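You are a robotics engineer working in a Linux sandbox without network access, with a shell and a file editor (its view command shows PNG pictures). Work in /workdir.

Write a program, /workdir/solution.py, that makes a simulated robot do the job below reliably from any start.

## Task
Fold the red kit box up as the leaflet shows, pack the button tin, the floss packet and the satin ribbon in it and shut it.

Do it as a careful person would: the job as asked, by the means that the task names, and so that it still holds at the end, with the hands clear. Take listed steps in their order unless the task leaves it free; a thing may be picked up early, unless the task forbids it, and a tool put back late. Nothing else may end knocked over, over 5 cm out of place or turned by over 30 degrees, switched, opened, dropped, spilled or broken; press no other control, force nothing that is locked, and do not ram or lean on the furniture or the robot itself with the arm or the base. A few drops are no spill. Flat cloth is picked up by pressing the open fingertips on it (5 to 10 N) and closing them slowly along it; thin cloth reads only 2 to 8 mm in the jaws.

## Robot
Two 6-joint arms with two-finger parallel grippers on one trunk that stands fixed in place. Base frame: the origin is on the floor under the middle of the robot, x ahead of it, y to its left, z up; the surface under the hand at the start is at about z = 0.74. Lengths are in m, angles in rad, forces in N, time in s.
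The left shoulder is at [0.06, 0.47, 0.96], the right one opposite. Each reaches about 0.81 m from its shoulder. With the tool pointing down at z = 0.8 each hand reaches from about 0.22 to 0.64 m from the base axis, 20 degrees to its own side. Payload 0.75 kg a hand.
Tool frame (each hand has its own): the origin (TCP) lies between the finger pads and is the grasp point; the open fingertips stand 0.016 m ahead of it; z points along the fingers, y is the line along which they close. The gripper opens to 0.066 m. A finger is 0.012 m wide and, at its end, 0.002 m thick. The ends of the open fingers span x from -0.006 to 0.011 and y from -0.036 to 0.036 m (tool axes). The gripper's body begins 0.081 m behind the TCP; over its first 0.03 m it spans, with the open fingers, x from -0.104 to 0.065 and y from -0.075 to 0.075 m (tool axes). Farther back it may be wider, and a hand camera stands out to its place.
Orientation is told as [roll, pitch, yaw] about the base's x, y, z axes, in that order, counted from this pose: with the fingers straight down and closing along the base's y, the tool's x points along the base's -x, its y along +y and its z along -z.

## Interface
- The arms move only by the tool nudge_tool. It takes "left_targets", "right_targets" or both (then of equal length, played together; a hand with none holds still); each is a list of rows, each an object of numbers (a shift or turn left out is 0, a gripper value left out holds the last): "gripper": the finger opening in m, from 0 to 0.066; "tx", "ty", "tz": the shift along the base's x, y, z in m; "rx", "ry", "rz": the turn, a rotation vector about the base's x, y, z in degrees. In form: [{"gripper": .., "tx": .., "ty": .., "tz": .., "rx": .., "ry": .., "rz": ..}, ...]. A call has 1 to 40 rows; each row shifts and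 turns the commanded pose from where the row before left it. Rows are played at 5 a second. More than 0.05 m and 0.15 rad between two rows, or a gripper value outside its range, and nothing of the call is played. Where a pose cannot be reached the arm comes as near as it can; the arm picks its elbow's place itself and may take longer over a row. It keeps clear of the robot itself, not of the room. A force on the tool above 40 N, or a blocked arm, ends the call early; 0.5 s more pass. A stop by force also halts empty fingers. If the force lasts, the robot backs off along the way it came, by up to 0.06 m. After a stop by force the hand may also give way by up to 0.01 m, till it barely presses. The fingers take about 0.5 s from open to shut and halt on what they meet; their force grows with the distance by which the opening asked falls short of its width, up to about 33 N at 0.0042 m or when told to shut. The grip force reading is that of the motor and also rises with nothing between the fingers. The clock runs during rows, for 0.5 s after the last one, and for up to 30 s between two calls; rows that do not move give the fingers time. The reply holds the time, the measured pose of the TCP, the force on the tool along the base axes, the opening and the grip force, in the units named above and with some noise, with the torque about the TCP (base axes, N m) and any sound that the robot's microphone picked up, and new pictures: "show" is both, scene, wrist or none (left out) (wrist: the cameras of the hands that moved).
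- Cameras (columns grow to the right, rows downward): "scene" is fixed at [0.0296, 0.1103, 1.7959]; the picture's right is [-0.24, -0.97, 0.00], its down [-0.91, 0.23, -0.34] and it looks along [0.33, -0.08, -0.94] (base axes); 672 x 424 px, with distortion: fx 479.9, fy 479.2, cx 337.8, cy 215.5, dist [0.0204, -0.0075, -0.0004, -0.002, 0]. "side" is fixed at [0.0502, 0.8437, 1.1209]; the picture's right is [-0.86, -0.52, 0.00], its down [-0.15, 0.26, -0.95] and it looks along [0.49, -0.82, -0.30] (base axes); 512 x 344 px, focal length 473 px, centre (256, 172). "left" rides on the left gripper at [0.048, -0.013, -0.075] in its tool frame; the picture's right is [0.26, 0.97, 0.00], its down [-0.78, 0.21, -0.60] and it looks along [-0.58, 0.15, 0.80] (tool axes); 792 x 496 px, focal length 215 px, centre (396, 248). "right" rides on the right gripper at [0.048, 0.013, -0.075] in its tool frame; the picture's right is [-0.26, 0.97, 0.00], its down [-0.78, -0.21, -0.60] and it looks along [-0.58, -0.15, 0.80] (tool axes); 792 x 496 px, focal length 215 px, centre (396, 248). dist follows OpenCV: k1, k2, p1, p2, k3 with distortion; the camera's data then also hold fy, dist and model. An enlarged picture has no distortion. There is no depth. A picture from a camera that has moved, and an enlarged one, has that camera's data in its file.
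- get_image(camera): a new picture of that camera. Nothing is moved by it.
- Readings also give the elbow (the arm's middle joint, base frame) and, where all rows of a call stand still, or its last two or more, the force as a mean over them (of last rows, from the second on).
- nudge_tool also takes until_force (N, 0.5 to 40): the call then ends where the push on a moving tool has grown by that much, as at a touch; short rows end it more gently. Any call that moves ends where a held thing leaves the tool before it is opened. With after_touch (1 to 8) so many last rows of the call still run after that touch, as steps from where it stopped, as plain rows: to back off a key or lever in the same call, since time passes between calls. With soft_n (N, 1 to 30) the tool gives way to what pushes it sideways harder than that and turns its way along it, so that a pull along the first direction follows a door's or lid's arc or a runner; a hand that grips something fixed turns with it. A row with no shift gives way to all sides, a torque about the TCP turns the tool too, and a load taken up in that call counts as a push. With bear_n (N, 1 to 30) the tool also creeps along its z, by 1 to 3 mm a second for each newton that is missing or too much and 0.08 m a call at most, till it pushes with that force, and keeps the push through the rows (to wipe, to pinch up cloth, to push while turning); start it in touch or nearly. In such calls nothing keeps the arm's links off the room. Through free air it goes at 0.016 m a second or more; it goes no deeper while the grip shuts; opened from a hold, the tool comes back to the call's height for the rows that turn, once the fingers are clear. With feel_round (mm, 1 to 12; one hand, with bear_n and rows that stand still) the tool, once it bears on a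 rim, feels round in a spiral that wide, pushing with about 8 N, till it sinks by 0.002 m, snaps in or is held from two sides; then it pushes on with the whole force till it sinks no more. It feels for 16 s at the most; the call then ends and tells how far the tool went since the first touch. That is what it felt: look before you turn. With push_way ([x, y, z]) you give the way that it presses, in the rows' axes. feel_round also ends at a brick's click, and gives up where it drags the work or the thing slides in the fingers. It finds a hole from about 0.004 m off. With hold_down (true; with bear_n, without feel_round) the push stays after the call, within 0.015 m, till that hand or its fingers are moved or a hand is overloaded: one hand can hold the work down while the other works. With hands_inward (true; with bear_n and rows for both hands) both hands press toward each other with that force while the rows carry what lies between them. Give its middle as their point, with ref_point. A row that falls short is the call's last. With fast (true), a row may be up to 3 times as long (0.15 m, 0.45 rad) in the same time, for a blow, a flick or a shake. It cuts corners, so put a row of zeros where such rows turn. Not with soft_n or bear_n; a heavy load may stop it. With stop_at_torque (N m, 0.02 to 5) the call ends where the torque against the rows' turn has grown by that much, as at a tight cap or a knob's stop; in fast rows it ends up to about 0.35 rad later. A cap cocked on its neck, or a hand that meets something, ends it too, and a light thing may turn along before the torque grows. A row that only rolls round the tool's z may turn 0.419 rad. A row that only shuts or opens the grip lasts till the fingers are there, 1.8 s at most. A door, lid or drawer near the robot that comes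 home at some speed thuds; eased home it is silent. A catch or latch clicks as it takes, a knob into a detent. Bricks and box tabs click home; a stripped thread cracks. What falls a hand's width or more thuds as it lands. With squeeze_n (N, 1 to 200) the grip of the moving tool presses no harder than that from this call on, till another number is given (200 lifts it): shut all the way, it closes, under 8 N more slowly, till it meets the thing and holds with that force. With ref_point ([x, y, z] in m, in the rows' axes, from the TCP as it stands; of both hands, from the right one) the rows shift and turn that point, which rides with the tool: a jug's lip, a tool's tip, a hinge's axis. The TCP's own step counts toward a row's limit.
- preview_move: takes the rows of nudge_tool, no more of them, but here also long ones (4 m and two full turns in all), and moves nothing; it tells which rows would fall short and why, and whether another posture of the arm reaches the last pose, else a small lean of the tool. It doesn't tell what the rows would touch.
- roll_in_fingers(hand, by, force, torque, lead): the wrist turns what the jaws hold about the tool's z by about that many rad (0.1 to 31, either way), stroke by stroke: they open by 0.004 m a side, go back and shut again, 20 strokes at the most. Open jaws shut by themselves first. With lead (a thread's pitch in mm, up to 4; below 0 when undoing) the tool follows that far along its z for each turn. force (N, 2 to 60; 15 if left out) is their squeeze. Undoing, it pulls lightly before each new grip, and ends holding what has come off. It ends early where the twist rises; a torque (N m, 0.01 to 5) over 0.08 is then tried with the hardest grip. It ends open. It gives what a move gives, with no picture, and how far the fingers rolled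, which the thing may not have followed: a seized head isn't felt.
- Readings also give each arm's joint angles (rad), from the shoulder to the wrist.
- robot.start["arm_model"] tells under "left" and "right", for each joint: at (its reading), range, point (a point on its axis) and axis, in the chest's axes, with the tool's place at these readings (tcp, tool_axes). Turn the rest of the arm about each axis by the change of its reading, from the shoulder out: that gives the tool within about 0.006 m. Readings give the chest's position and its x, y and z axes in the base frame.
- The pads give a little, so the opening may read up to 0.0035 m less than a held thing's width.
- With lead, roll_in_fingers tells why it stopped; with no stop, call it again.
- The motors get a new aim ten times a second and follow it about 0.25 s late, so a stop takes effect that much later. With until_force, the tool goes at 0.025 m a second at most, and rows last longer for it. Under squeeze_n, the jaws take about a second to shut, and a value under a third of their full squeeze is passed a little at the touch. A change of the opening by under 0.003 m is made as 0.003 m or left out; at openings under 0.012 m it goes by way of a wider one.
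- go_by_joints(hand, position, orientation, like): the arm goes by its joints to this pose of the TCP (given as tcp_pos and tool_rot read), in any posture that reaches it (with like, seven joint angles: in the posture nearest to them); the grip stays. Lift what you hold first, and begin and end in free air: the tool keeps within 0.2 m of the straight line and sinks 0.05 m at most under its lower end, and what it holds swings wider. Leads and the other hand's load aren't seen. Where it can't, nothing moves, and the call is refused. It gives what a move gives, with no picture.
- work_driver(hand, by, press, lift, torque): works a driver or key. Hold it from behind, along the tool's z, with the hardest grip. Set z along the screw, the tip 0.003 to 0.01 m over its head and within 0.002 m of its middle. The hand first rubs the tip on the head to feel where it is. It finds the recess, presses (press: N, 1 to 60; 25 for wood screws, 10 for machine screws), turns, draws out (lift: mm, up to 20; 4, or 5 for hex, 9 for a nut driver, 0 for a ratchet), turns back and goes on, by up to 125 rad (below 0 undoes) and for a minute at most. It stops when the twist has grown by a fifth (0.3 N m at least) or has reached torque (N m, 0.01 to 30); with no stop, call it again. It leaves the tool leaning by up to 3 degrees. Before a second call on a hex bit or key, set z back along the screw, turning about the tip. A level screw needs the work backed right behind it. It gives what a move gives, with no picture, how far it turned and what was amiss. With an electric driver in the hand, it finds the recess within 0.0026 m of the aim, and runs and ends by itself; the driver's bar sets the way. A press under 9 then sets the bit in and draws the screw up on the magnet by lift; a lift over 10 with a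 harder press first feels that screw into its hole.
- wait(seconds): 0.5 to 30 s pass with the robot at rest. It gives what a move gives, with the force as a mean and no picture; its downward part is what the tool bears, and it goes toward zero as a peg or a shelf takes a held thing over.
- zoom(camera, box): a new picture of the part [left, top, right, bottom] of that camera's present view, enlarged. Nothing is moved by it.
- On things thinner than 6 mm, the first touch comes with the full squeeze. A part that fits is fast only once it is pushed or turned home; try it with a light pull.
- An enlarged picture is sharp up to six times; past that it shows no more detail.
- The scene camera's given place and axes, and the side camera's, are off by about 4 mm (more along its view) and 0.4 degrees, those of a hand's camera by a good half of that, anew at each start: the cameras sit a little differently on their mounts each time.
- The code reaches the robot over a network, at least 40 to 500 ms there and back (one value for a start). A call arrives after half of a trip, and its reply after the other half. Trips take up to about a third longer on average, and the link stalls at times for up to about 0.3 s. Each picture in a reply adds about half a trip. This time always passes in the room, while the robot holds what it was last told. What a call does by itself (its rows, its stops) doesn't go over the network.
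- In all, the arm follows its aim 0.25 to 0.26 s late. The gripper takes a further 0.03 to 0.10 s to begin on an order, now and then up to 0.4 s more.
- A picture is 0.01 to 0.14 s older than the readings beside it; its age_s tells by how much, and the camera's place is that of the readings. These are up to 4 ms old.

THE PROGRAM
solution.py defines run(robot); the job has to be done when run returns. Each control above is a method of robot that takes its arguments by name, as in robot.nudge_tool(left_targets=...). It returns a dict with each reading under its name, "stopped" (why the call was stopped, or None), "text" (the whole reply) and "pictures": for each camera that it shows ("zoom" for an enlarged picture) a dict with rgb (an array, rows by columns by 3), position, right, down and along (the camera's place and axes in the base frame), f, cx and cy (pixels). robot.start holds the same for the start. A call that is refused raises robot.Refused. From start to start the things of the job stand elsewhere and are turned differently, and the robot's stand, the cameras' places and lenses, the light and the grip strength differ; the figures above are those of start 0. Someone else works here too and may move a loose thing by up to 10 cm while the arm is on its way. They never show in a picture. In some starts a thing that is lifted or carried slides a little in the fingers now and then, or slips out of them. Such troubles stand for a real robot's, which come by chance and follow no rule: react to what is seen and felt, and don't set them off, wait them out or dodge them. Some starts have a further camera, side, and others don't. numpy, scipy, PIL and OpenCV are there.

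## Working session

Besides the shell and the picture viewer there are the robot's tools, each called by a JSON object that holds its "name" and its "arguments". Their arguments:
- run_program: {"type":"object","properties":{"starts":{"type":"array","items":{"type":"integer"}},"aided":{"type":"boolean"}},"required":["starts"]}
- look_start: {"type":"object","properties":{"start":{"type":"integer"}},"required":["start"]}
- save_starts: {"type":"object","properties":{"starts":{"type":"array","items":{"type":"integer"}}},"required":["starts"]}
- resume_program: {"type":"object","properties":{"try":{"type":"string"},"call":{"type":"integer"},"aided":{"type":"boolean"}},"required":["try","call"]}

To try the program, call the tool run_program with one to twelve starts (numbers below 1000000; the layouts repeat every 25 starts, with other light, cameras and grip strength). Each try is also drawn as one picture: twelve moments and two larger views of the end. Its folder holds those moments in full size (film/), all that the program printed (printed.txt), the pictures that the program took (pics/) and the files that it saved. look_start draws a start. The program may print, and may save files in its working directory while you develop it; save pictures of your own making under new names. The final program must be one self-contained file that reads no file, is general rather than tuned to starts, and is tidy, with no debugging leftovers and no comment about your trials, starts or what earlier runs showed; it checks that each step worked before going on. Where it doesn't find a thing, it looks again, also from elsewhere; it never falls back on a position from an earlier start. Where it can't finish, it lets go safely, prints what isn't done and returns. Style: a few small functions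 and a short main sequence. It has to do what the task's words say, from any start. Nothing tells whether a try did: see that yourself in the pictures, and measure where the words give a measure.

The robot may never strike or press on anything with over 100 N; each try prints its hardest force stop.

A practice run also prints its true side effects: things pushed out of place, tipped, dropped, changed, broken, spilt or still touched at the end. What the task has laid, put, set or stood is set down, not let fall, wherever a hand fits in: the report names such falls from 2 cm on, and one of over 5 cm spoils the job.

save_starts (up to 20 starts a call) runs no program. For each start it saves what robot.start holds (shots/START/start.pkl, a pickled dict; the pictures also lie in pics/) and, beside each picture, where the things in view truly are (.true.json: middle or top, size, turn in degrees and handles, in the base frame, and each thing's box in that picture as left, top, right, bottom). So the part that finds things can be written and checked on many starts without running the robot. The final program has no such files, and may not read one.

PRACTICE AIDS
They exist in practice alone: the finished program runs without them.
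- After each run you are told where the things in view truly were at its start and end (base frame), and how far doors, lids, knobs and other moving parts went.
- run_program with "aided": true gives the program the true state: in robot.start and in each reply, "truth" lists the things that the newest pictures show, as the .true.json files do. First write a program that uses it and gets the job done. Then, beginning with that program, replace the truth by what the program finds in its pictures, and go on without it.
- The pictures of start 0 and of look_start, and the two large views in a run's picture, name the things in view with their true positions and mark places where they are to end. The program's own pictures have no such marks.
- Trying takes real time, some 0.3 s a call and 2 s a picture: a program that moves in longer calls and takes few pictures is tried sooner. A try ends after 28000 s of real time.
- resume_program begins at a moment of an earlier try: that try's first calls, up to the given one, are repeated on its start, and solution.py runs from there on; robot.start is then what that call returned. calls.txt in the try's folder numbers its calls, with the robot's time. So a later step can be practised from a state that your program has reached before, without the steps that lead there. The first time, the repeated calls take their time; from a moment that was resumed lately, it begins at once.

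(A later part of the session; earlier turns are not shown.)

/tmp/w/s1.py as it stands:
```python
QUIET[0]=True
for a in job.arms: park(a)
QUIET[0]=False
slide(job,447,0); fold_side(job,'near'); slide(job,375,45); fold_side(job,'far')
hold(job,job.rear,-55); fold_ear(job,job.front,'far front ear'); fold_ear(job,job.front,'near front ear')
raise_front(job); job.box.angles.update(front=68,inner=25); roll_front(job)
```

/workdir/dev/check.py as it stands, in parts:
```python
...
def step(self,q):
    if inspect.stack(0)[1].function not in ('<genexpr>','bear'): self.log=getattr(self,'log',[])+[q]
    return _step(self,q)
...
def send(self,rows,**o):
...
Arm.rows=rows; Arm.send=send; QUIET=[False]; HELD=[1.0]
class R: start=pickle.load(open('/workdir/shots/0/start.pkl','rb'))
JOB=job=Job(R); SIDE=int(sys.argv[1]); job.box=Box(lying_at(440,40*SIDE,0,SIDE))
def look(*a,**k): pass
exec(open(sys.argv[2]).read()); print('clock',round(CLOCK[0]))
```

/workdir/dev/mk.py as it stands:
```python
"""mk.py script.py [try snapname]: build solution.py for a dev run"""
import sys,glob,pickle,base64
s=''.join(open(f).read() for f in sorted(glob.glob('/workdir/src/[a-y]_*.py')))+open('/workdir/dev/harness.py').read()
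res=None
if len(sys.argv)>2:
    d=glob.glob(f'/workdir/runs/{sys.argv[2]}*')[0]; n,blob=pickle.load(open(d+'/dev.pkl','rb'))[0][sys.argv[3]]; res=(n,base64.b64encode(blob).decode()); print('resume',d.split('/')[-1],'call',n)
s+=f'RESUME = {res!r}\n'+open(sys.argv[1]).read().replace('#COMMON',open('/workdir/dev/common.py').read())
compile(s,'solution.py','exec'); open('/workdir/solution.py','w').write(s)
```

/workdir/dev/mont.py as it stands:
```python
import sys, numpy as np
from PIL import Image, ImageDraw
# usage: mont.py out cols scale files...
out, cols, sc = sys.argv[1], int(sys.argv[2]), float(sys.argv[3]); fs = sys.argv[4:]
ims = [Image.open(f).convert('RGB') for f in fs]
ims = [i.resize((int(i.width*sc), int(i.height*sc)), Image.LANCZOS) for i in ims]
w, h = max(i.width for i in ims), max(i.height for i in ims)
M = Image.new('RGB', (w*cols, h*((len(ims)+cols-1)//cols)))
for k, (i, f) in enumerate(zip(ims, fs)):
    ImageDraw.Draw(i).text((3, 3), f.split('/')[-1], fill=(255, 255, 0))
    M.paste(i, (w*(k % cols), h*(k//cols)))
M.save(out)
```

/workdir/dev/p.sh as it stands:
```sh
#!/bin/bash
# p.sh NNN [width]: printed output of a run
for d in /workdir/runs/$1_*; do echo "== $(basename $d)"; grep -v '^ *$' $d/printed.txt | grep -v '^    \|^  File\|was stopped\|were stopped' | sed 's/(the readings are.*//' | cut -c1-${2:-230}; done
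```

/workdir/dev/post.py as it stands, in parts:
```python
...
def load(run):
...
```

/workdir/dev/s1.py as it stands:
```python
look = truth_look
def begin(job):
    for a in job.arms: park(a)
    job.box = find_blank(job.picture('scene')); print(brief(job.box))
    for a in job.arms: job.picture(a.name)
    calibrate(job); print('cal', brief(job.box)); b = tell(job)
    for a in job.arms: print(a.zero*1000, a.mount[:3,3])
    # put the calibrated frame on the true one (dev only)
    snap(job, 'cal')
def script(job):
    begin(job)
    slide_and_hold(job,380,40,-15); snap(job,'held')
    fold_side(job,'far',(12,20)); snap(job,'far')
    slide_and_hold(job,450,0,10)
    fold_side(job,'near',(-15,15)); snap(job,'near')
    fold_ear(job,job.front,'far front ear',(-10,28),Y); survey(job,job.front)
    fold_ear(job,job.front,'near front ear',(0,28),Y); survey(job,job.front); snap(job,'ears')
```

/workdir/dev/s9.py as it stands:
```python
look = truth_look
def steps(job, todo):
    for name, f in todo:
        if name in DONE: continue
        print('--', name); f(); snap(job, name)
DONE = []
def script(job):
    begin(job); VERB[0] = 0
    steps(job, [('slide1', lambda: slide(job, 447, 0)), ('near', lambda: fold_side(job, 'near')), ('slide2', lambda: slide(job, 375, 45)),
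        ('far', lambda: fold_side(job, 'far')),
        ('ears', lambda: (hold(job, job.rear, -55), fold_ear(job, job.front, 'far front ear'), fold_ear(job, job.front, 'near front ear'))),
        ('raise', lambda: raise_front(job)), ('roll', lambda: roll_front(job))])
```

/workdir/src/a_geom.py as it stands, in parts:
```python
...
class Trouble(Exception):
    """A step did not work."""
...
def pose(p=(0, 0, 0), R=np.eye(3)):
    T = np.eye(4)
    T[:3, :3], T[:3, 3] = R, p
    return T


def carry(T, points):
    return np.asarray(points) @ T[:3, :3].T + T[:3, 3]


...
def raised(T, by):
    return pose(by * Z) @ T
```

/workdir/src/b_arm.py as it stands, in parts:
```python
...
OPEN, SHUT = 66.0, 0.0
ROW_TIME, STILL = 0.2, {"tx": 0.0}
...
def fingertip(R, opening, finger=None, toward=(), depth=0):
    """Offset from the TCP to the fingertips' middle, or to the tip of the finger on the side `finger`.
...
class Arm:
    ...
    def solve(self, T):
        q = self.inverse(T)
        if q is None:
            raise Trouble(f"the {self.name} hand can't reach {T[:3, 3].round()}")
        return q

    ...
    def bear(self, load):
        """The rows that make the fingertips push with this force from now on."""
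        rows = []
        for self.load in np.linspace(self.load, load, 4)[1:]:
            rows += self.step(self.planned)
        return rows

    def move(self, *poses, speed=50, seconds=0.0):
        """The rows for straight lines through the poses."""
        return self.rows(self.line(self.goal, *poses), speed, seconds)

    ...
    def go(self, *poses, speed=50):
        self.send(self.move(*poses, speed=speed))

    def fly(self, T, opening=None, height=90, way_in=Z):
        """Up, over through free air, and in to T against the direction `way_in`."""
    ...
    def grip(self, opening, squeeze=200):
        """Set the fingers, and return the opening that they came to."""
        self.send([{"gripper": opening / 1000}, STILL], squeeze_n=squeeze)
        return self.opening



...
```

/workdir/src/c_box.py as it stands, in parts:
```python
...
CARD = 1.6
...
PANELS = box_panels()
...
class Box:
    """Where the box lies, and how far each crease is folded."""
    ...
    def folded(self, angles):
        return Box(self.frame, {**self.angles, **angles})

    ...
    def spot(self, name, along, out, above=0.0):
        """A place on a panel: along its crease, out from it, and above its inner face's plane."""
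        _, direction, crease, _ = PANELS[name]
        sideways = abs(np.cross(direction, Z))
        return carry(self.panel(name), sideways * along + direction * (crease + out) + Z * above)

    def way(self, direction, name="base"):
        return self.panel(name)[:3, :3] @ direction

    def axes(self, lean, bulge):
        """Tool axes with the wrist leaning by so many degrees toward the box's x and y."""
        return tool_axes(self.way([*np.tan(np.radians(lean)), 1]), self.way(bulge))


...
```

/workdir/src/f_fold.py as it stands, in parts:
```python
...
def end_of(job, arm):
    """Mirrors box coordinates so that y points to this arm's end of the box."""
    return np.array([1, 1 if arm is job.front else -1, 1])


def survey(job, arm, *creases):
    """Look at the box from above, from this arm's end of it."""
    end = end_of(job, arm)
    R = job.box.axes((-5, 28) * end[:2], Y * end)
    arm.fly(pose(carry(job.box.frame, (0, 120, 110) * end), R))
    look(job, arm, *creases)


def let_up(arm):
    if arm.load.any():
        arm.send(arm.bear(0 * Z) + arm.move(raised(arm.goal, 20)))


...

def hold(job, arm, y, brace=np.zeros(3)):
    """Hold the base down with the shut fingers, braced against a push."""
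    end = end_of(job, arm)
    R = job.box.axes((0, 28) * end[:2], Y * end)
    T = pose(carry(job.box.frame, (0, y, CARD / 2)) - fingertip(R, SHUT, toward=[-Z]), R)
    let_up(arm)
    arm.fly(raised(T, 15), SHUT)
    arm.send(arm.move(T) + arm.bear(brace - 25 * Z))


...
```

{"name": "resume_program", "arguments": {"try": "022_start0", "call": 81, "aided": true}}

```text
start 0: the program ran to its end; ended at 317 s after 55 calls; force stops 0; side effects: kit box is still touched; picture: runs/025_start0/film.png
truly, at the start (base frame, m): red kit box middle [0.405, 0.036, 0.741], turned 175.0 degrees; button tin middle [0.358, 0.318, 0.749], turned 24.0 degrees; red kit box inside top [0.405, 0.035, 0.742], turned 175.0 degrees; floss packet middle [0.544, 0.387, 0.749], turned -134.0 degrees; satin ribbon middle [0.414, -0.467, 0.749], turned -1.0 degrees; red kit box inner wall middle [0.42, 0.202, 0.741], turned to -0.0 degrees (shut 90.0, open 0.0); red kit box wall top middle [0.417, 0.174, 0.741], turned to -0.0 degrees (shut 90.0, open 0.0); red kit box front wall middle [0.415, 0.146, 0.741], turned to -0.0 degrees (shut 90.0, open 0.0); red kit box left front ear middle [0.521, 0.138, 0.741], turned to -0.0 degrees (shut 90.0, open 0.0); red kit box right back ear middle [0.289, -0.064, 0.741], turned to 0.0 degrees (shut 90.0, open 0.0); red kit box back wall middle [0.396, -0.074, 0.741], turned to -0.0 degrees (shut 90.0, open 0.0); red kit box right lid wing middle [0.288, -0.176, 0.741], turned to 0.0 degrees (shut 90.0, open 0.0); red kit box lid middle [0.386, -0.181, 0.741], turned to 0.0 degrees (shut 90.0, open 0.0); red kit box right front ear middle [0.309, 0.156, 0.741], turned to -0.0 degrees (shut 90.0, open 0.0); red kit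 box right side middle [0.299, 0.045, 0.741], turned to -0.0 degrees (shut 90.0, open 0.0); red kit box left lid wing middle [0.484, -0.193, 0.741], turned to 0.0 degrees (shut 90.0, open 0.0)
truly, at the end (base frame, m): red kit box middle [0.384, 0.047, 0.741], turned 180.0 degrees; button tin middle [0.358, 0.318, 0.749], turned 24.0 degrees; red kit box inside top [0.384, 0.046, 0.742], turned 180.0 degrees; floss packet middle [0.544, 0.387, 0.749], turned -134.0 degrees; satin ribbon middle [0.414, -0.467, 0.749], turned -1.0 degrees; red kit box back wall middle [0.384, -0.064, 0.741], turned to 0.0 degrees (shut 90.0, open 0.0); red kit box left side middle [0.468, 0.047, 0.767], turned to 84.0 degrees (shut 90.0, open 0.0); red kit box left front ear middle [0.468, 0.158, 0.767], turned to -1.0 degrees (shut 90.0, open 0.0); red kit box left back ear middle [0.468, -0.063, 0.767], turned to -1.0 degrees (shut 90.0, open 0.0); red kit box right back ear middle [0.285, -0.063, 0.759], turned to 0.0 degrees (shut 90.0, open 0.0); red kit box right side middle [0.285, 0.047, 0.76], turned to 45.5 degrees (shut 90.0, open 0.0); red kit box lid middle [0.384, -0.171, 0.741], turned to -0.0 degrees (shut 90.0, open 0.0); red kit box front wall middle [0.384, 0.158, 0.741], turned to 0.0 degrees (shut 90.0, open 0.0); red kit box wall top middle [0.384, 0.186, 0.741], turned to -0.0 degrees (shut 90.0, open 0.0); red kit box left lid wing middle [0.482, -0.175, 0.741], turned to 0.1 degrees (shut 90.0, open 0.0); red kit box right lid wing middle [0.286, -0.175, 0.741], turned to 0.1 degrees (shut 90.0, open 0.0)
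truly, parts that move: red kit box inner wall turns from 90 (shut) to 0 (open) degrees: -0 at the start, -0 to -0 on the way, -0 at the end; red kit box wall top turns from 90 (shut) to 0 (open) degrees: -0 at the start, -0 to -0 on the way, -0 at the end; red kit box front wall turns from 90 (shut) to 0 (open) degrees: -0 at the start, -0 to -0 on the way, 0 at the end; red kit box left front ear turns from 90 (shut) to 0 (open) degrees: -0 at the start, -7.1 to -0 on the way, -1 at the end; red kit box right back ear turns from 90 (shut) to 0 (open) degrees: 0 at the start, 0 to 0 on the way, 0 at the end; red kit box back wall turns from 90 (shut) to 0 (open) degrees: -0 at the start, -0 to -0 on the way, 0 at the end; red kit box right lid wing turns from 90 (shut) to 0 (open) degrees: 0 at the start, 0 to 0.1 on the way, 0.1 at the end; red kit box lid turns from 90 (shut) to 0 (open) degrees: 0 at the start, 0 to 0 on the way, -0 at the end
```

```bash
cd /workdir; dev/p.sh 025
```

```text
== 025_start0
far side top 90 wait 0 true 83.2 [11.3 -7.  -3.9] rest 45.4 45.4
far side top 90 wait 10 true 84.3 [10.8 -7.5 -5.2] rest 45.4 45.4
far side top 112 wait 0 true 104.7 [10.6 -6.5 -4. ] rest 52.3 52.3
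far side top 112 wait 10 true 105.1 [10.8 -6.6 -4.3] rest 61.2 61.2
far side top 125 wait 0 true 118.0 [ 9.9 -6.5 -2.5] rest 64.7 64.7
far side top 140 wait 0 true 131.1 [10.  -5.9 -2.1] rest 70.1 70.1
far side top 155 wait 0 true 138.9 [ 5.  -1.4  2.2] rest 75.5 75.5
far side top 155 wait 10 true 140.8 [ 6.3 -3.9  2.4] rest 84.0 84.0
```

```bash
cd /workdir
python3 - <<'E'
s=open('src/f_fold.py').read()
a=s.index('def hold(')
s=s[:a]+'''def hold(job, arm, y, brace=np.zeros(3), x=0):
    """Hold the box down with the shut fingers, braced against a push."""
    end = end_of(job, arm)
    R = job.box.axes((0, 28) * end[:2], Y * end)
    T = pose(carry(job.box.frame, (x, y, CARD / 2)) - fingertip(R, SHUT, toward=[-Z]), R)
    let_up(arm)
    arm.fly(raised(T, 15), SHUT)
    arm.send(arm.move(T) + arm.bear(brace - 25 * Z))


def lift_edge(arm, box, name, along, length, R):
    """Push a fingertip against a flat panel's edge and swing it up."""
    flat, out = Box(box.frame), PANELS[name][1]
    outward = flat.way(out)
    tip = fingertip(R, OPEN, outward, [-Z, -outward])

    def at(radius, angle=0, above=0):
        return pose(flat.folded({name: angle}).spot(name, along, radius, above - CARD / 2) - tip, R)

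    arm.fly(at(length + 6, above=12), OPEN, height=45)
    arm.send(arm.move(at(length + 6)) + arm.bear(-6 * (Z + outward)) + arm.move(at(length - 2), speed=15)
             + arm.bear(-6 * Z - 12 * outward) + 2 * [STILL])
    arm.send(arm.bear(-10 * outward) + 2 * [STILL])
    rows = []
    for angle in (2, 6, 12, 18, 24, 30, 36, 42):
        arm.load = -10 * flat.folded({name: angle / 2}).way(out, name)
        rows += arm.step(arm.solve(at(length - 2, angle)))
    arm.send(rows + [STILL] + arm.bear(0 * Z) + arm.move(at(length + 10, 40), at(length + 10, 12)))
    box.angles[name] = 20


def set_ajar(job, arm, name, *edge):
    for attempt in range(8):
        if np.degrees(np.arcsin(job.box.way(PANELS[name][1], name)[2])) > 8:
            return
        lift_edge(arm, job.box, name, *edge)
        look(job, arm, name)
    raise Trouble(f"the {name} doesn't come up")


def touching(box, name, along, out, R, opening, finger=None, depth=0):
    """The pose in which a fingertip touches a panel's outer face."""
    tip = fingertip(R, opening, finger, [box.way(Z, name)], depth)
    return pose(box.spot(name, along, out, -CARD / 2) - tip, R)


def crease(job, arm, name, least, along, out, R, opening, finger=None, depth=0):
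    """Fold a panel over and hold it there, till it springs back to no less than `least` degrees."""
    top, seconds = (least + 4) / 0.57, 6
    for attempt in range(4):
        def at(angle, radius=out):
            return touching(job.box.folded({name: angle}), name, along, radius, R, opening, finger, depth)

        first = max(job.box.angles[name] - 30, 3) if finger is not None else job.box.angles[name] - 25
        way_in = [at(first, out + 28)] + [at(a) for a in np.linspace(first, top, 16)]
        way_out = [at(a) for a in np.linspace(top, least - 25, 10)]
        arm.fly(way_in[0], opening)
        arm.go(*way_in)
        job.robot.wait(seconds=seconds)
        arm.go(*way_out)
        job.box.angles[name] = least + 4
        survey(job, arm, name)
        if job.box.angles[name] >= least:
            return
        if job.box.angles[name] > 45:
            top, seconds = min(172, top + (least + 4 - job.box.angles[name])), seconds + 5
    raise Trouble(f"the {name} doesn't stay folded")


def fold_flap(job, arm, name, least, along, length, R):
    look(job, arm)
    set_ajar(job, arm, name, along, length, R)
    crease(job, arm, name, least, along, length - 10, R, OPEN, job.box.way(PANELS[name][1]))


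def fold_side(job, end):
    out = X if end == "far" else -X
    hold(job, job.rear, -38, job.box.way(5 * out))
    fold_flap(job, job.front, end + " side", 82, 12, 52, job.box.axes((12 * out[0], 22), Y))


def fold_ear(job, arm, name):
    end, along = end_of(job, arm), 117 if name.startswith("far") else -117
    crease(job, arm, name, 72, along, 44, job.box.axes((0, 22) * end[:2], Y * end), SHUT, None, 14)


def raise_front(job):
    arm = job.front
    hold(job, job.rear, -55, job.box.way(5 * Y))
    look(job, arm)
    set_ajar(job, arm, "inner", 0, 50, job.box.axes((0, 15), X))
    R = job.box.axes((0, 25), X)
    stages = [job.box.folded({"front": a, "rim": a / 4, "inner": a / 5 + 3}) for a in range(0, 91, 6)]
    path = [touching(stage, "inner", 0, 38, R, OPEN, job.box.way(Y)) for stage in stages]
    arm.fly(pose(job.box.way(25 * Y)) @ path[0])
    arm.go(*path)
    look(job, arm, "front")
    arm.go(*path[:4:-1])
    survey(job, arm, "front")


def roll_front(job):
    arm, box = job.front, job.box
    inward, rest = box.way(-Y), np.array([box.angles[name] for name in ("front", "rim", "inner")])

    def at(angles, opening):
        R = box.axes((0, np.interp(sum(angles), [100, 170], [25, 0])), X)
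        return touching(box.folded(dict(zip(("front", "rim", "inner"), angles))), "inner", 0, 38, R, opening, inward)

    stages = np.r_[np.linspace(rest - [20, 0, 0], (90, 25, 20), 8), np.linspace((90, 30, 25), (90, 45, 45), 5)]
    path = [at(angles, 58) for angles in stages]
    arm.fly(pose(-25 * inward) @ path[0], 58)
    arm.go(*path)
    look(job, arm, "rim")
    rows = []
    for a in range(95, 181, 5):
        opening = np.interp(a, [100, 120, 180], [100, 88, 86]) - 79.6 + 38 * np.sin(np.radians(a))
        rows += [dict(row, gripper=opening / 1000) for row in arm.step(arm.solve(at((90, a / 2, a / 2), opening)))]
    arm.send(rows + 2 * [STILL], squeeze_n=15)
    look(job, arm, "rim")
    arm.grip(SHUT, 15)
    look(job, arm, "rim")
    arm.grip(30)
    survey(job, arm, "front", "rim", "inner")
'''
open('src/f_fold.py','w').write(s)
s=open('dev/check.py').read()
s=s.replace("class R: start=pickle.load(open('/workdir/shots/0/start.pkl','rb'))","class R:\n    start=pickle.load(open('/workdir/shots/0/start.pkl','rb'))\n    def wait(seconds): CLOCK[0]+=seconds")
open('dev/check.py','w').write(s)
E
sed -i 's/front=68,inner=25/front=45,rim=5,inner=20/' /tmp/w/s1.py
python3 dev/check.py 1 /tmp/w/s1.py | cut -c1-150 | grep -v '^fly<survey\|^let_up\|slide\|hold'; python3 dev/check.py -1 /tmp/w/s1.py | tail -1
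```

```text
fly<lift_edge<set_ajar<fold_flap       F n 9 q2<0.64 q4 0.6 q5 0.38..0.71 q6 2.5 |  |
lift_edge<set_ajar<fold_flap<fold_side F n17 q2<0.68 q4 0.1 q5 0.36..0.38 q6 2.5 | table 54 hand 57 |
lift_edge<set_ajar<fold_flap<fold_side F n19 q2<0.68 q4 0.1 q5 0.37..0.46 q6 2.5 | table 55 hand 57 |
fly<crease<fold_flap<fold_side         F n 9 q2<0.66 q4 0.1 q5 0.34..0.55 q6 2.5 | table 53 slab 57 | fing near side 12
go<crease<fold_flap<fold_side          F n16 q2<0.77 q4 0.2 q5 0.34..0.58 q6 2.5 | table 52 hand 21 slab 57 | fing near side 1
go<crease<fold_flap<fold_side          F n 9 q2<0.77 q4 0.2 q5 0.48..0.58 q6 2.4 | hand 21 | fing near side 21
fly<lift_edge<set_ajar<fold_flap       F n12 q2<1.04 q4 0.7 q5 0.57..1.23 q6 2.1 | hand 50 |
lift_edge<set_ajar<fold_flap<fold_side F n17 q2<1.06 q4 0.5 q5 1.15..1.19 q6 2.1 | table 54 hand 50 leaf 58 |
lift_edge<set_ajar<fold_flap<fold_side F n19 q2<1.05 q4 0.5 q5 1.15..1.21 q6 2.1 | table 55 hand 40 leaf 60 |
fly<crease<fold_flap<fold_side         F n 9 q2<1.11 q4 0.5 q5 1.22..1.37 q6 2.1 | table 53 hand 54 leaf 47 | fing far side 12
go<crease<fold_flap<fold_side          F n16 q2<1.11 q4 0.5 q5 0.93..1.22 q6 2.1 | table 52 hand 21 leaf 47 | fing far side 1
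go<crease<fold_flap<fold_side          F n 9 q2<0.89 q4 0.5 q5 0.93..1.11 q6 2.1 | hand 21 | fing far side 21
fly<crease<fold_ear                    F n 9 q2<0.71 q4 0.7 q5 0.57..0.95 q6 1.8 |  |
go<crease<fold_ear                     F n18 q2<0.71 q4 0.5 q5 0.67..0.84 q6 1.9 |  | fing far front ear 1
go<crease<fold_ear                     F n 9 q2<0.63 q4 0.5 q5 0.67..0.71 q6 1.9 |  | fing far front ear 19
fly<crease<fold_ear                    F n 9 q2<0.30 q4 0.9 q5 0.33..0.57 q6 1.9 | slab 16 |
go<crease<fold_ear                     F n18 q2<0.47 q4 0.9 q5 0.33..0.52 q6 1.9 | slab 16 | fing near front ear 1
go<crease<fold_ear                     F n 9 q2<0.47 q4 0.7 q5 0.47..0.52 q6 1.9 |  | fing near front ear 19
fly<lift_edge<set_ajar<raise_front     F n18 q2<0.46 q4 0.7 q5 0.57..0.64 q6 1.6 |  |
lift_edge<set_ajar<raise_front         F n17 q2<0.50 q4 0.4 q5 0.55..0.57 q6 0.2 |  |
lift_edge<set_ajar<raise_front         F n19 q2<0.50 q4 0.4 q5 0.56..0.64 q6 0.3 |  |
fly<raise_front                        F n11 q2<0.47 q4 0.8 q5 0.54..0.76 q6 0.3 |  | fing inner 15
go<raise_front                         F n22 q2<0.48 q4 0.8 q5 0.53..0.74 q6 0.5 | hand 37 | fing inner 1
go<raise_front                         F n14 q2<0.47 q4 0.6 q5 0.64..0.74 q6 0.5 | hand 37 |
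fly<roll_front                         F n19 q2<0.36 q4 0.8 q5 0.57..0.72 q6 1.6 |  | fing inner 2
go<roll_front                          F n20 q2<0.61 q4 0.8 q5 0.60..1.02 q6 0.8 | hand 54 | fing inner 1
roll_front                             F n20 q2<0.67 q4 0.0 q5 0.90..1.00 q6 0.8 | hand 38 | body inner 19 fing front 9
clock 243
clock 243
```

```bash
cd /workdir; sed -i 's/way_in = \[at(first, out + 28)\]/way_in = [at(first, out + (0 if finger is None else 22))]/' src/f_fold.py; python3 dev/mk.py dev/s9.py
```

```text
(no output)
```

{"name": "run_program", "arguments": {"starts": [0,6], "aided": true}}

```text
start 0: the program ran to its end; ended at 315 s after 136 calls; force stops 0; side effects: kit box is still touched; kit box inner is still touched; picture: runs/026_start0/film.png
truly, at the start (base frame, m): red kit box middle [0.405, 0.036, 0.741], turned 175.0 degrees; button tin middle [0.358, 0.318, 0.749], turned 24.0 degrees; red kit box inside top [0.405, 0.035, 0.742], turned 175.0 degrees; floss packet middle [0.544, 0.387, 0.749], turned -134.0 degrees; satin ribbon middle [0.414, -0.467, 0.749], turned -1.0 degrees; red kit box inner wall middle [0.42, 0.202, 0.741], turned to -0.0 degrees (shut 90.0, open 0.0); red kit box wall top middle [0.417, 0.174, 0.741], turned to -0.0 degrees (shut 90.0, open 0.0); red kit box front wall middle [0.415, 0.146, 0.741], turned to -0.0 degrees (shut 90.0, open 0.0); red kit box left front ear middle [0.521, 0.138, 0.741], turned to -0.0 degrees (shut 90.0, open 0.0); red kit box right back ear middle [0.289, -0.064, 0.741], turned to 0.0 degrees (shut 90.0, open 0.0); red kit box back wall middle [0.396, -0.074, 0.741], turned to -0.0 degrees (shut 90.0, open 0.0); red kit box right lid wing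 middle [0.288, -0.176, 0.741], turned to 0.0 degrees (shut 90.0, open 0.0); red kit box lid middle [0.386, -0.181, 0.741], turned to 0.0 degrees (shut 90.0, open 0.0); red kit box right front ear middle [0.309, 0.156, 0.741], turned to -0.0 degrees (shut 90.0, open 0.0); red kit box right side middle [0.299, 0.045, 0.741], turned to -0.0 degrees (shut 90.0, open 0.0); red kit box left lid wing middle [0.484, -0.193, 0.741], turned to 0.0 degrees (shut 90.0, open 0.0)
truly, at the end (base frame, m): red kit box middle [0.382, 0.039, 0.746], turned -165.0 degrees; button tin middle [0.358, 0.318, 0.749], turned 24.0 degrees; red kit box inside top [0.382, 0.038, 0.747], turned -165.0 degrees; floss packet middle [0.544, 0.387, 0.749], turned -134.0 degrees; satin ribbon middle [0.414, -0.467, 0.749], turned -1.0 degrees; red kit box inner wall middle [0.36, 0.142, 0.825], turned to -4.7 degrees (shut 90.0, open 0.0); red kit box back wall middle [0.41, -0.068, 0.746], turned to 1.2 degrees (shut 90.0, open 0.0); red kit box wall top middle [0.361, 0.133, 0.799], turned to -4.1 degrees (shut 90.0, open 0.0); red kit box front wall middle [0.361, 0.127, 0.771], turned to 78.2 degrees (shut 90.0, open 0.0); red kit box right front ear middle [0.305, 0.106, 0.782], turned to 86.0 degrees (shut 90.0, open 0.0); red kit box right back ear middle [0.326, -0.089, 0.776], turned to -0.7 degrees (shut 90.0, open 0.0); red kit box left front ear middle [0.42, 0.136, 0.775], turned to 86.1 degrees (shut 90.0, open 0.0); red kit box left back ear middle [0.496, -0.044, 0.765], turned to -0.8 degrees (shut 90.0, open 0.0); red kit box right side middle [0.299, 0.017, 0.776], turned to 74.7 degrees (shut 90.0, open 0.0); red kit box left side middle [0.468, 0.062, 0.766], turned to 75.2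 degrees (shut 90.0, open 0.0); red kit box lid middle [0.438, -0.171, 0.749], turned to -0.1 degrees (shut 90.0, open 0.0)
truly, parts that move: red kit box inner wall turns from 90 (shut) to 0 (open) degrees: -0 at the start, -9.2 to 13.8 on the way, -4.7 at the end; red kit box wall top turns from 90 (shut) to 0 (open) degrees: -0 at the start, -4.9 to 16 on the way, -4.1 at the end; red kit box front wall turns from 90 (shut) to 0 (open) degrees: -0 at the start, -0 to 95 on the way, 78.2 at the end; red kit box left front ear turns from 90 (shut) to 0 (open) degrees: -0 at the start, -5 to 129.8 on the way, 86.1 at the end; red kit box right back ear turns from 90 (shut) to 0 (open) degrees: 0 at the start, -8.9 to 0 on the way, -0.7 at the end; red kit box back wall turns from 90 (shut) to 0 (open) degrees: -0 at the start, -0 to 1.2 on the way, 1.2 at the end; red kit box right lid wing turns from 90 (shut) to 0 (open) degrees: 0 at the start, 0 to 0.1 on the way, 0.1 at the end; red kit box lid turns from 90 (shut) to 0 (open) degrees: 0 at the start, -0.1 to 0 on the way, -0.1 at the end

start 6: the program ran to its end; ended at 322 s after 133 calls; force stops 0; side effects: kit box is still touched; picture: runs/026_start6/film.png
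truly, at the start (base frame, m): red kit box middle [0.443, -0.066, 0.741], turned 5.0 degrees; button tin middle [0.654, 0.322, 0.749], turned 73.0 degrees; red kit box inside top [0.443, -0.065, 0.742], turned 5.0 degrees; floss packet middle [0.349, 0.343, 0.749], turned 29.0 degrees; satin ribbon middle [0.47, -0.402, 0.749], turned 156.0 degrees; red kit box lid middle [0.424, 0.151, 0.741], turned to 0.0 degrees (shut 90.0, open 0.0); red kit box left front ear middle [0.346, -0.186, 0.741], turned to -0.0 degrees (shut 90.0, open 0.0); red kit box left lid wing middle [0.326, 0.146, 0.741], turned to 0.0 degrees (shut 90.0, open 0.0); red kit box front wall middle [0.452, -0.177, 0.741], turned to -0.0 degrees (shut 90.0, open 0.0); red kit box lid flap middle [0.415, 0.253, 0.741], turned to 0.0 degrees (shut 90.0, open 0.0); red kit box wall top middle [0.454, -0.205, 0.741], turned to -0.0 degrees (shut 90.0, open 0.0); red kit box inner wall middle [0.457, -0.233, 0.741], turned to -0.0 degrees (shut 90.0, open 0.0); red kit box left side middle [0.336, -0.075, 0.741], turned to -0.0 degrees (shut 90.0, open 0.0); red kit box back wall middle [0.433, 0.044, 0.741], turned to -0.0 degrees (shut 90.0, open 0.0); red kit box right lid wing middle [0.522, 0.163, 0.741], turned to 0.0 degrees (shut 90.0, open 0.0); red kit box left back ear middle [0.327, 0.034, 0.741], turned to 0.0 degrees (shut 90.0, open 0.0)
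truly, at the end (base frame, m): red kit box middle [0.379, -0.048, 0.741], turned 1.0 degrees; button tin middle [0.654, 0.322, 0.749], turned 73.0 degrees; red kit box inside top [0.379, -0.046, 0.742], turned 1.0 degrees; floss packet middle [0.347, 0.347, 0.749], turned 34.0 degrees; satin ribbon middle [0.47, -0.402, 0.749], turned 156.0 degrees; red kit box back wall middle [0.376, 0.063, 0.741], turned to 0.3 degrees (shut 90.0, open 0.0); red kit box right back ear middle [0.463, 0.064, 0.766], turned to -1.3 degrees (shut 90.0, open 0.0); red kit box left back ear middle [0.293, 0.06, 0.767], turned to -1.2 degrees (shut 90.0, open 0.0); red kit box right front ear middle [0.439, -0.136, 0.771], turned to 74.9 degrees (shut 90.0, open 0.0); red kit box right side middle [0.465, -0.046, 0.767], turned to 79.5 degrees (shut 90.0, open 0.0); red kit box front wall middle [0.381, -0.158, 0.741], turned to -0.0 degrees (shut 90.0, open 0.0); red kit box left side middle [0.296, -0.05, 0.767], turned to 84.8 degrees (shut 90.0, open 0.0); red kit box wall top middle [0.382, -0.187, 0.741], turned to 0.5 degrees (shut 90.0, open 0.0); red kit box left front ear middle [0.299, -0.161, 0.767], turned to 1.1 degrees (shut 90.0, open 0.0); red kit box inner wall middle [0.383, -0.215, 0.742], turned to 1.1 degrees (shut 90.0, open 0.0); red kit box lid middle [0.374, 0.17, 0.741], turned to -0.3 degrees (shut 90.0, open 0.0)
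truly, parts that move: red kit box lid turns from 90 (shut) to 0 (open) degrees: 0 at the start, -0.4 to 0.4 on the way, -0.3 at the end; red kit box left front ear turns from 90 (shut) to 0 (open) degrees: -0 at the start, -14.1 to 1.1 on the way, 1.1 at the end; red kit box left lid wing turns from 90 (shut) to 0 (open) degrees: 0 at the start, 0 to 0.1 on the way, 0.1 at the end; red kit box front wall turns from 90 (shut) to 0 (open) degrees: -0 at the start, -8.7 to 0.9 on the way, -0 at the end; red kit box lid flap turns from 90 (shut) to 0 (open) degrees: 0 at the start, 0 to 0.2 on the way, 0.2 at the end; red kit box wall top turns from 90 (shut) to 0 (open) degrees: -0 at the start, -0.6 to 6 on the way, 0.5 at the end; red kit box inner wall turns from 90 (shut) to 0 (open) degrees: -0 at the start, -0 to 1.4 on the way, 1.1 at the end; red kit box left side turns from 90 (shut) to 0 (open) degrees: -0 at the start, -0 to 144.6 on the way, 84.8 at the end
```

```bash
cd /workdir; dev/p.sh 026
```

```text
== 026_start0
cal (401.3,38.1,-4.6) 
  #26 TRUE (405.0,35.9,-4.9)  
== snap cal at call 26
-- slide1
  #33 TRUE (453.6,0.5,-1.6)  
== snap slide1 at call 33
-- near
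  #37 TRUE (453.4,1.0,-1.6)  
  #43 TRUE (454.4,1.1,-1.7) ns=9 
  #50 TRUE (454.4,1.7,-2.0) ns=83 nfe=-1 nbe=-1 
== snap near at call 50
-- slide2
  #58 TRUE (380.0,45.8,-1.4) ns=83 nfe=-1 nbe=-1 
== snap slide2 at call 58
-- far
  #62 TRUE (380.3,46.2,-1.4) ns=83 nfe=-1 nbe=-1 
  #68 TRUE (380.2,46.7,-0.8) fs=8 ns=83 nfe=-1 nbe=-1 
  #75 TRUE (381.2,46.7,-0.7) fs=82 ffe=-1 fbe=-1 ns=83 nfe=-1 nbe=-1 
  #82 TRUE (381.2,46.8,-0.5) fs=83 ffe=-1 fbe=-1 ns=83 nfe=-1 nbe=-1 
== snap far at call 82
-- ears
  #92 TRUE (381.2,46.8,-0.6) fs=77 ffe=76 fbe=-1 ns=83 nfe=-1 nbe=-1 
  #99 TRUE (381.2,46.8,-0.6) fs=77 ffe=76 fbe=-1 ns=77 nfe=75 nbe=-1 
== snap ears at call 99
-- raise
  #104 TRUE (381.3,47.6,-0.6) fs=77 ffe=76 fbe=-1 ns=77 nfe=75 nbe=-1 
  #110 TRUE (381.2,47.7,-0.7) rim=1 inner=1 fs=77 ffe=76 fbe=-1 ns=77 nfe=75 nbe=-1 
  #116 TRUE (381.2,47.7,-0.7) rim=4 inner=4 fs=77 ffe=76 fbe=-1 ns=77 nfe=75 nbe=-1 
  #120 TRUE (381.2,47.8,-0.7) front=95 rim=16 inner=14 fs=76 ffe=110 fbe=-1 ns=76 nfe=109 nbe=-1 
  #124 TRUE (379.2,46.8,1.3) front=84 rim=-5 inner=-9 fs=75 ffe=88 fbe=-1 ns=75 nfe=88 nbe=-1 
== snap raise at call 124
-- roll
  #128 TRUE (379.2,47.5,1.5) front=76 rim=3 inner=2 fs=75 ffe=85 fbe=-1 ns=75 nfe=85 nbe=-1 
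  #131 TRUE (379.2,47.8,1.6) front=84 fs=75 ffe=88 fbe=-1 ns=75 nfe=88 nbe=-1 
  #134 TRUE (379.2,47.8,1.6) front=90 rim=-4 inner=-4 fs=75 ffe=90 fbe=-1 ns=75 nfe=90 nbe=-1 
  #136 !! stopped in row 21 (left hand): the arm was blocked (hand on something outside); the commanded pose is now the measured one 
Traceback (most recent call last):
<run_path>.Trouble: stopped in row 21 (left hand): the arm was blocked (hand on something outside); the commanded pose is now the measured one
== 026_start6
cal (444.8,-68.4,4.5) 
  #26 TRUE (442.9,-66.1,4.9)  
== snap cal at call 26
-- slide1
  #33 TRUE (451.4,4.3,0.3)  
== snap slide1 at call 33
-- near
  #37 TRUE (451.4,4.1,0.3)  
  #43 TRUE (451.4,3.8,0.4) ns=8 
  #49 TRUE (452.4,3.3,0.3) ns=26 
  #56 TRUE (452.4,3.3,0.4) ns=85 nfe=-1 nbe=-1 
== snap near at call 56
-- slide2
  #64 TRUE (378.0,-46.8,1.3) ns=85 nfe=-1 nbe=-1 
== snap slide2 at call 64
-- far
  #68 TRUE (379.0,-48.1,1.3) ns=84 nfe=-1 nbe=-1 
  #74 TRUE (379.0,-48.2,1.2) fs=9 ns=84 nfe=-1 nbe=-1 
  #81 TRUE (379.1,-48.4,1.0) fs=82 ffe=-1 fbe=-1 ns=84 nfe=-1 nbe=-1 
  #88 TRUE (380.0,-48.4,0.7) fs=85 ffe=-1 fbe=-1 ns=84 nfe=-1 nbe=-1 
== snap far at call 88
-- ears
  #98 TRUE (380.0,-49.2,0.6) rim=-1 inner=1 fs=85 ffe=5 fbe=-1 ns=76 nfe=-1 
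  #105 TRUE (380.0,-49.4,0.6) rim=-1 inner=1 fs=80 ffe=75 fbe=-1 ns=76 nfe=-1 
  #112 TRUE (380.0,-49.4,0.6) front=1 rim=1 inner=1 fs=80 ffe=75 fbe=-1 ns=85 nbe=-1 
  #119 TRUE (380.1,-49.4,0.7) rim=1 inner=1 fs=80 ffe=75 fbe=-1 ns=85 nbe=-1 
  #126 TRUE (381.0,-49.4,0.7) inner=1 fs=80 ffe=75 fbe=-1 ns=85 nfe=1 nbe=-1 
  #133 TRUE (381.0,-49.4,0.8) inner=1 fs=80 ffe=75 fbe=-1 ns=85 nfe=1 nbe=-1 
Traceback (most recent call last):
<run_path>.Trouble: the near front ear doesn't stay folded
```

```bash
cd /workdir; python3 dev/post.py 026_start0 116 136; python3 dev/post.py 026_start6 90 112; python3 dev/mont.py /tmp/a.png 3 0.65 $(ls runs/026_start0/pics/*left.png | tail -6 | head -5) runs/026_start0/film/11*
```

```text
117 l 11 tips [ -1.4 205.9   0.5] [ -1.4 145.2  28.5] F [ 0.6 -1.6  3.8] w=66.0 
118 l 23 tips [ 0.8 59.1 86.2] [  0.8  -1.6 114.1] F [-3.2  4.6  2.4] w=66.0 
121 l 14 tips [ -1.5 162.   55.3] [ -1.3 101.3  83.3] F [-0.3 -1.1  4. ] w=66.0 
122 l 18 tips [-38.6 109.1  91.6] [ 26.8 100.7 102.2] F [ 2.9 -2.1 -3. ] w=66.0 
125 l 18 tips [  0.  216.4  54.6] [  2.5 163.   79. ] F [ 1.3 -0.9  2.6] w=58.0 
126 l 17 tips [  0.  103.   58.8] [ 1.6 44.2 58.6] F [-5.2  5.8  2.5] w=58.0 
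129 l 20 tips [ 3.  88.8 17.6] [ 3.2 80.2 17.6] F [-0.1 -0.5  2.4] w=7.8 
132 l 2 tips [ 3.1 85.2 17.3] F [-2.6  1.1  4. ] w=0.8 
135 l 2 tips [ 2.9 99.6 18.3] [ 3.6 68.9 18.2] F [ 0.4 -0.1  1.7] w=29.9 
136 l 21 tips [-44.6 101.   88.6] [-15.   92.5  93.2] F [-4.   3.7  0.8] w=30.4 stopped in row 21 (left hand): the arm was blocked (hand on something outside); the commanded pose is now the measured one
90 l 9 tips [  4.8 -55.7  18. ] F [0.5 1.1 3. ] w=0.0 
91 l 7 tips [  2.6 -57.6   0.7] F [-4.3 -4.5 29.6] w=0.0 
92 r 9 tips [115.8 116.5  31.7] F [ 0.9 -1.   3.9] w=0.0 
93 r 16 tips [67.1 72.2 43.3] F [-0.5  8.5  5.3] w=0.0 
95 r 9 tips [ 57.5 117.   36.2] F [-6.5  2.4  1.4] w=0.0 
96 r 7 tips [  0.2 111.1  94.4] F [ 5.7 -3.6 -2.1] w=0.0 
99 r 9 tips [109.5 121.5  30.6] F [-2.1  0.2  2.5] w=0.0 
100 r 15 tips [47.9 57.5 37.9] F [-6.2  5.7  1.8] w=0.0 
102 r 9 tips [ 58.7 116.2  36.7] F [-7.6  3.2  1.6] w=0.0 
103 r 7 tips [  2.4 108.8  94.7] F [ 6.8 -3.5 -2.5] w=0.0 
106 r 8 tips [-124.2  117.4   23.6] F [ 1.6 -0.3  4.1] w=0.0 
107 r 16 tips [-54.   54.   43.8] F [-3.4  4.7  2.7] w=0.0 
109 r 10 tips [-66.  119.2  39.2] F [ 4.8 -5.1 -3.8] w=0.0 
110 r 6 tips [  1.2 110.1  96.4] F [-4.9  1.7  2.5] w=0.0 
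```

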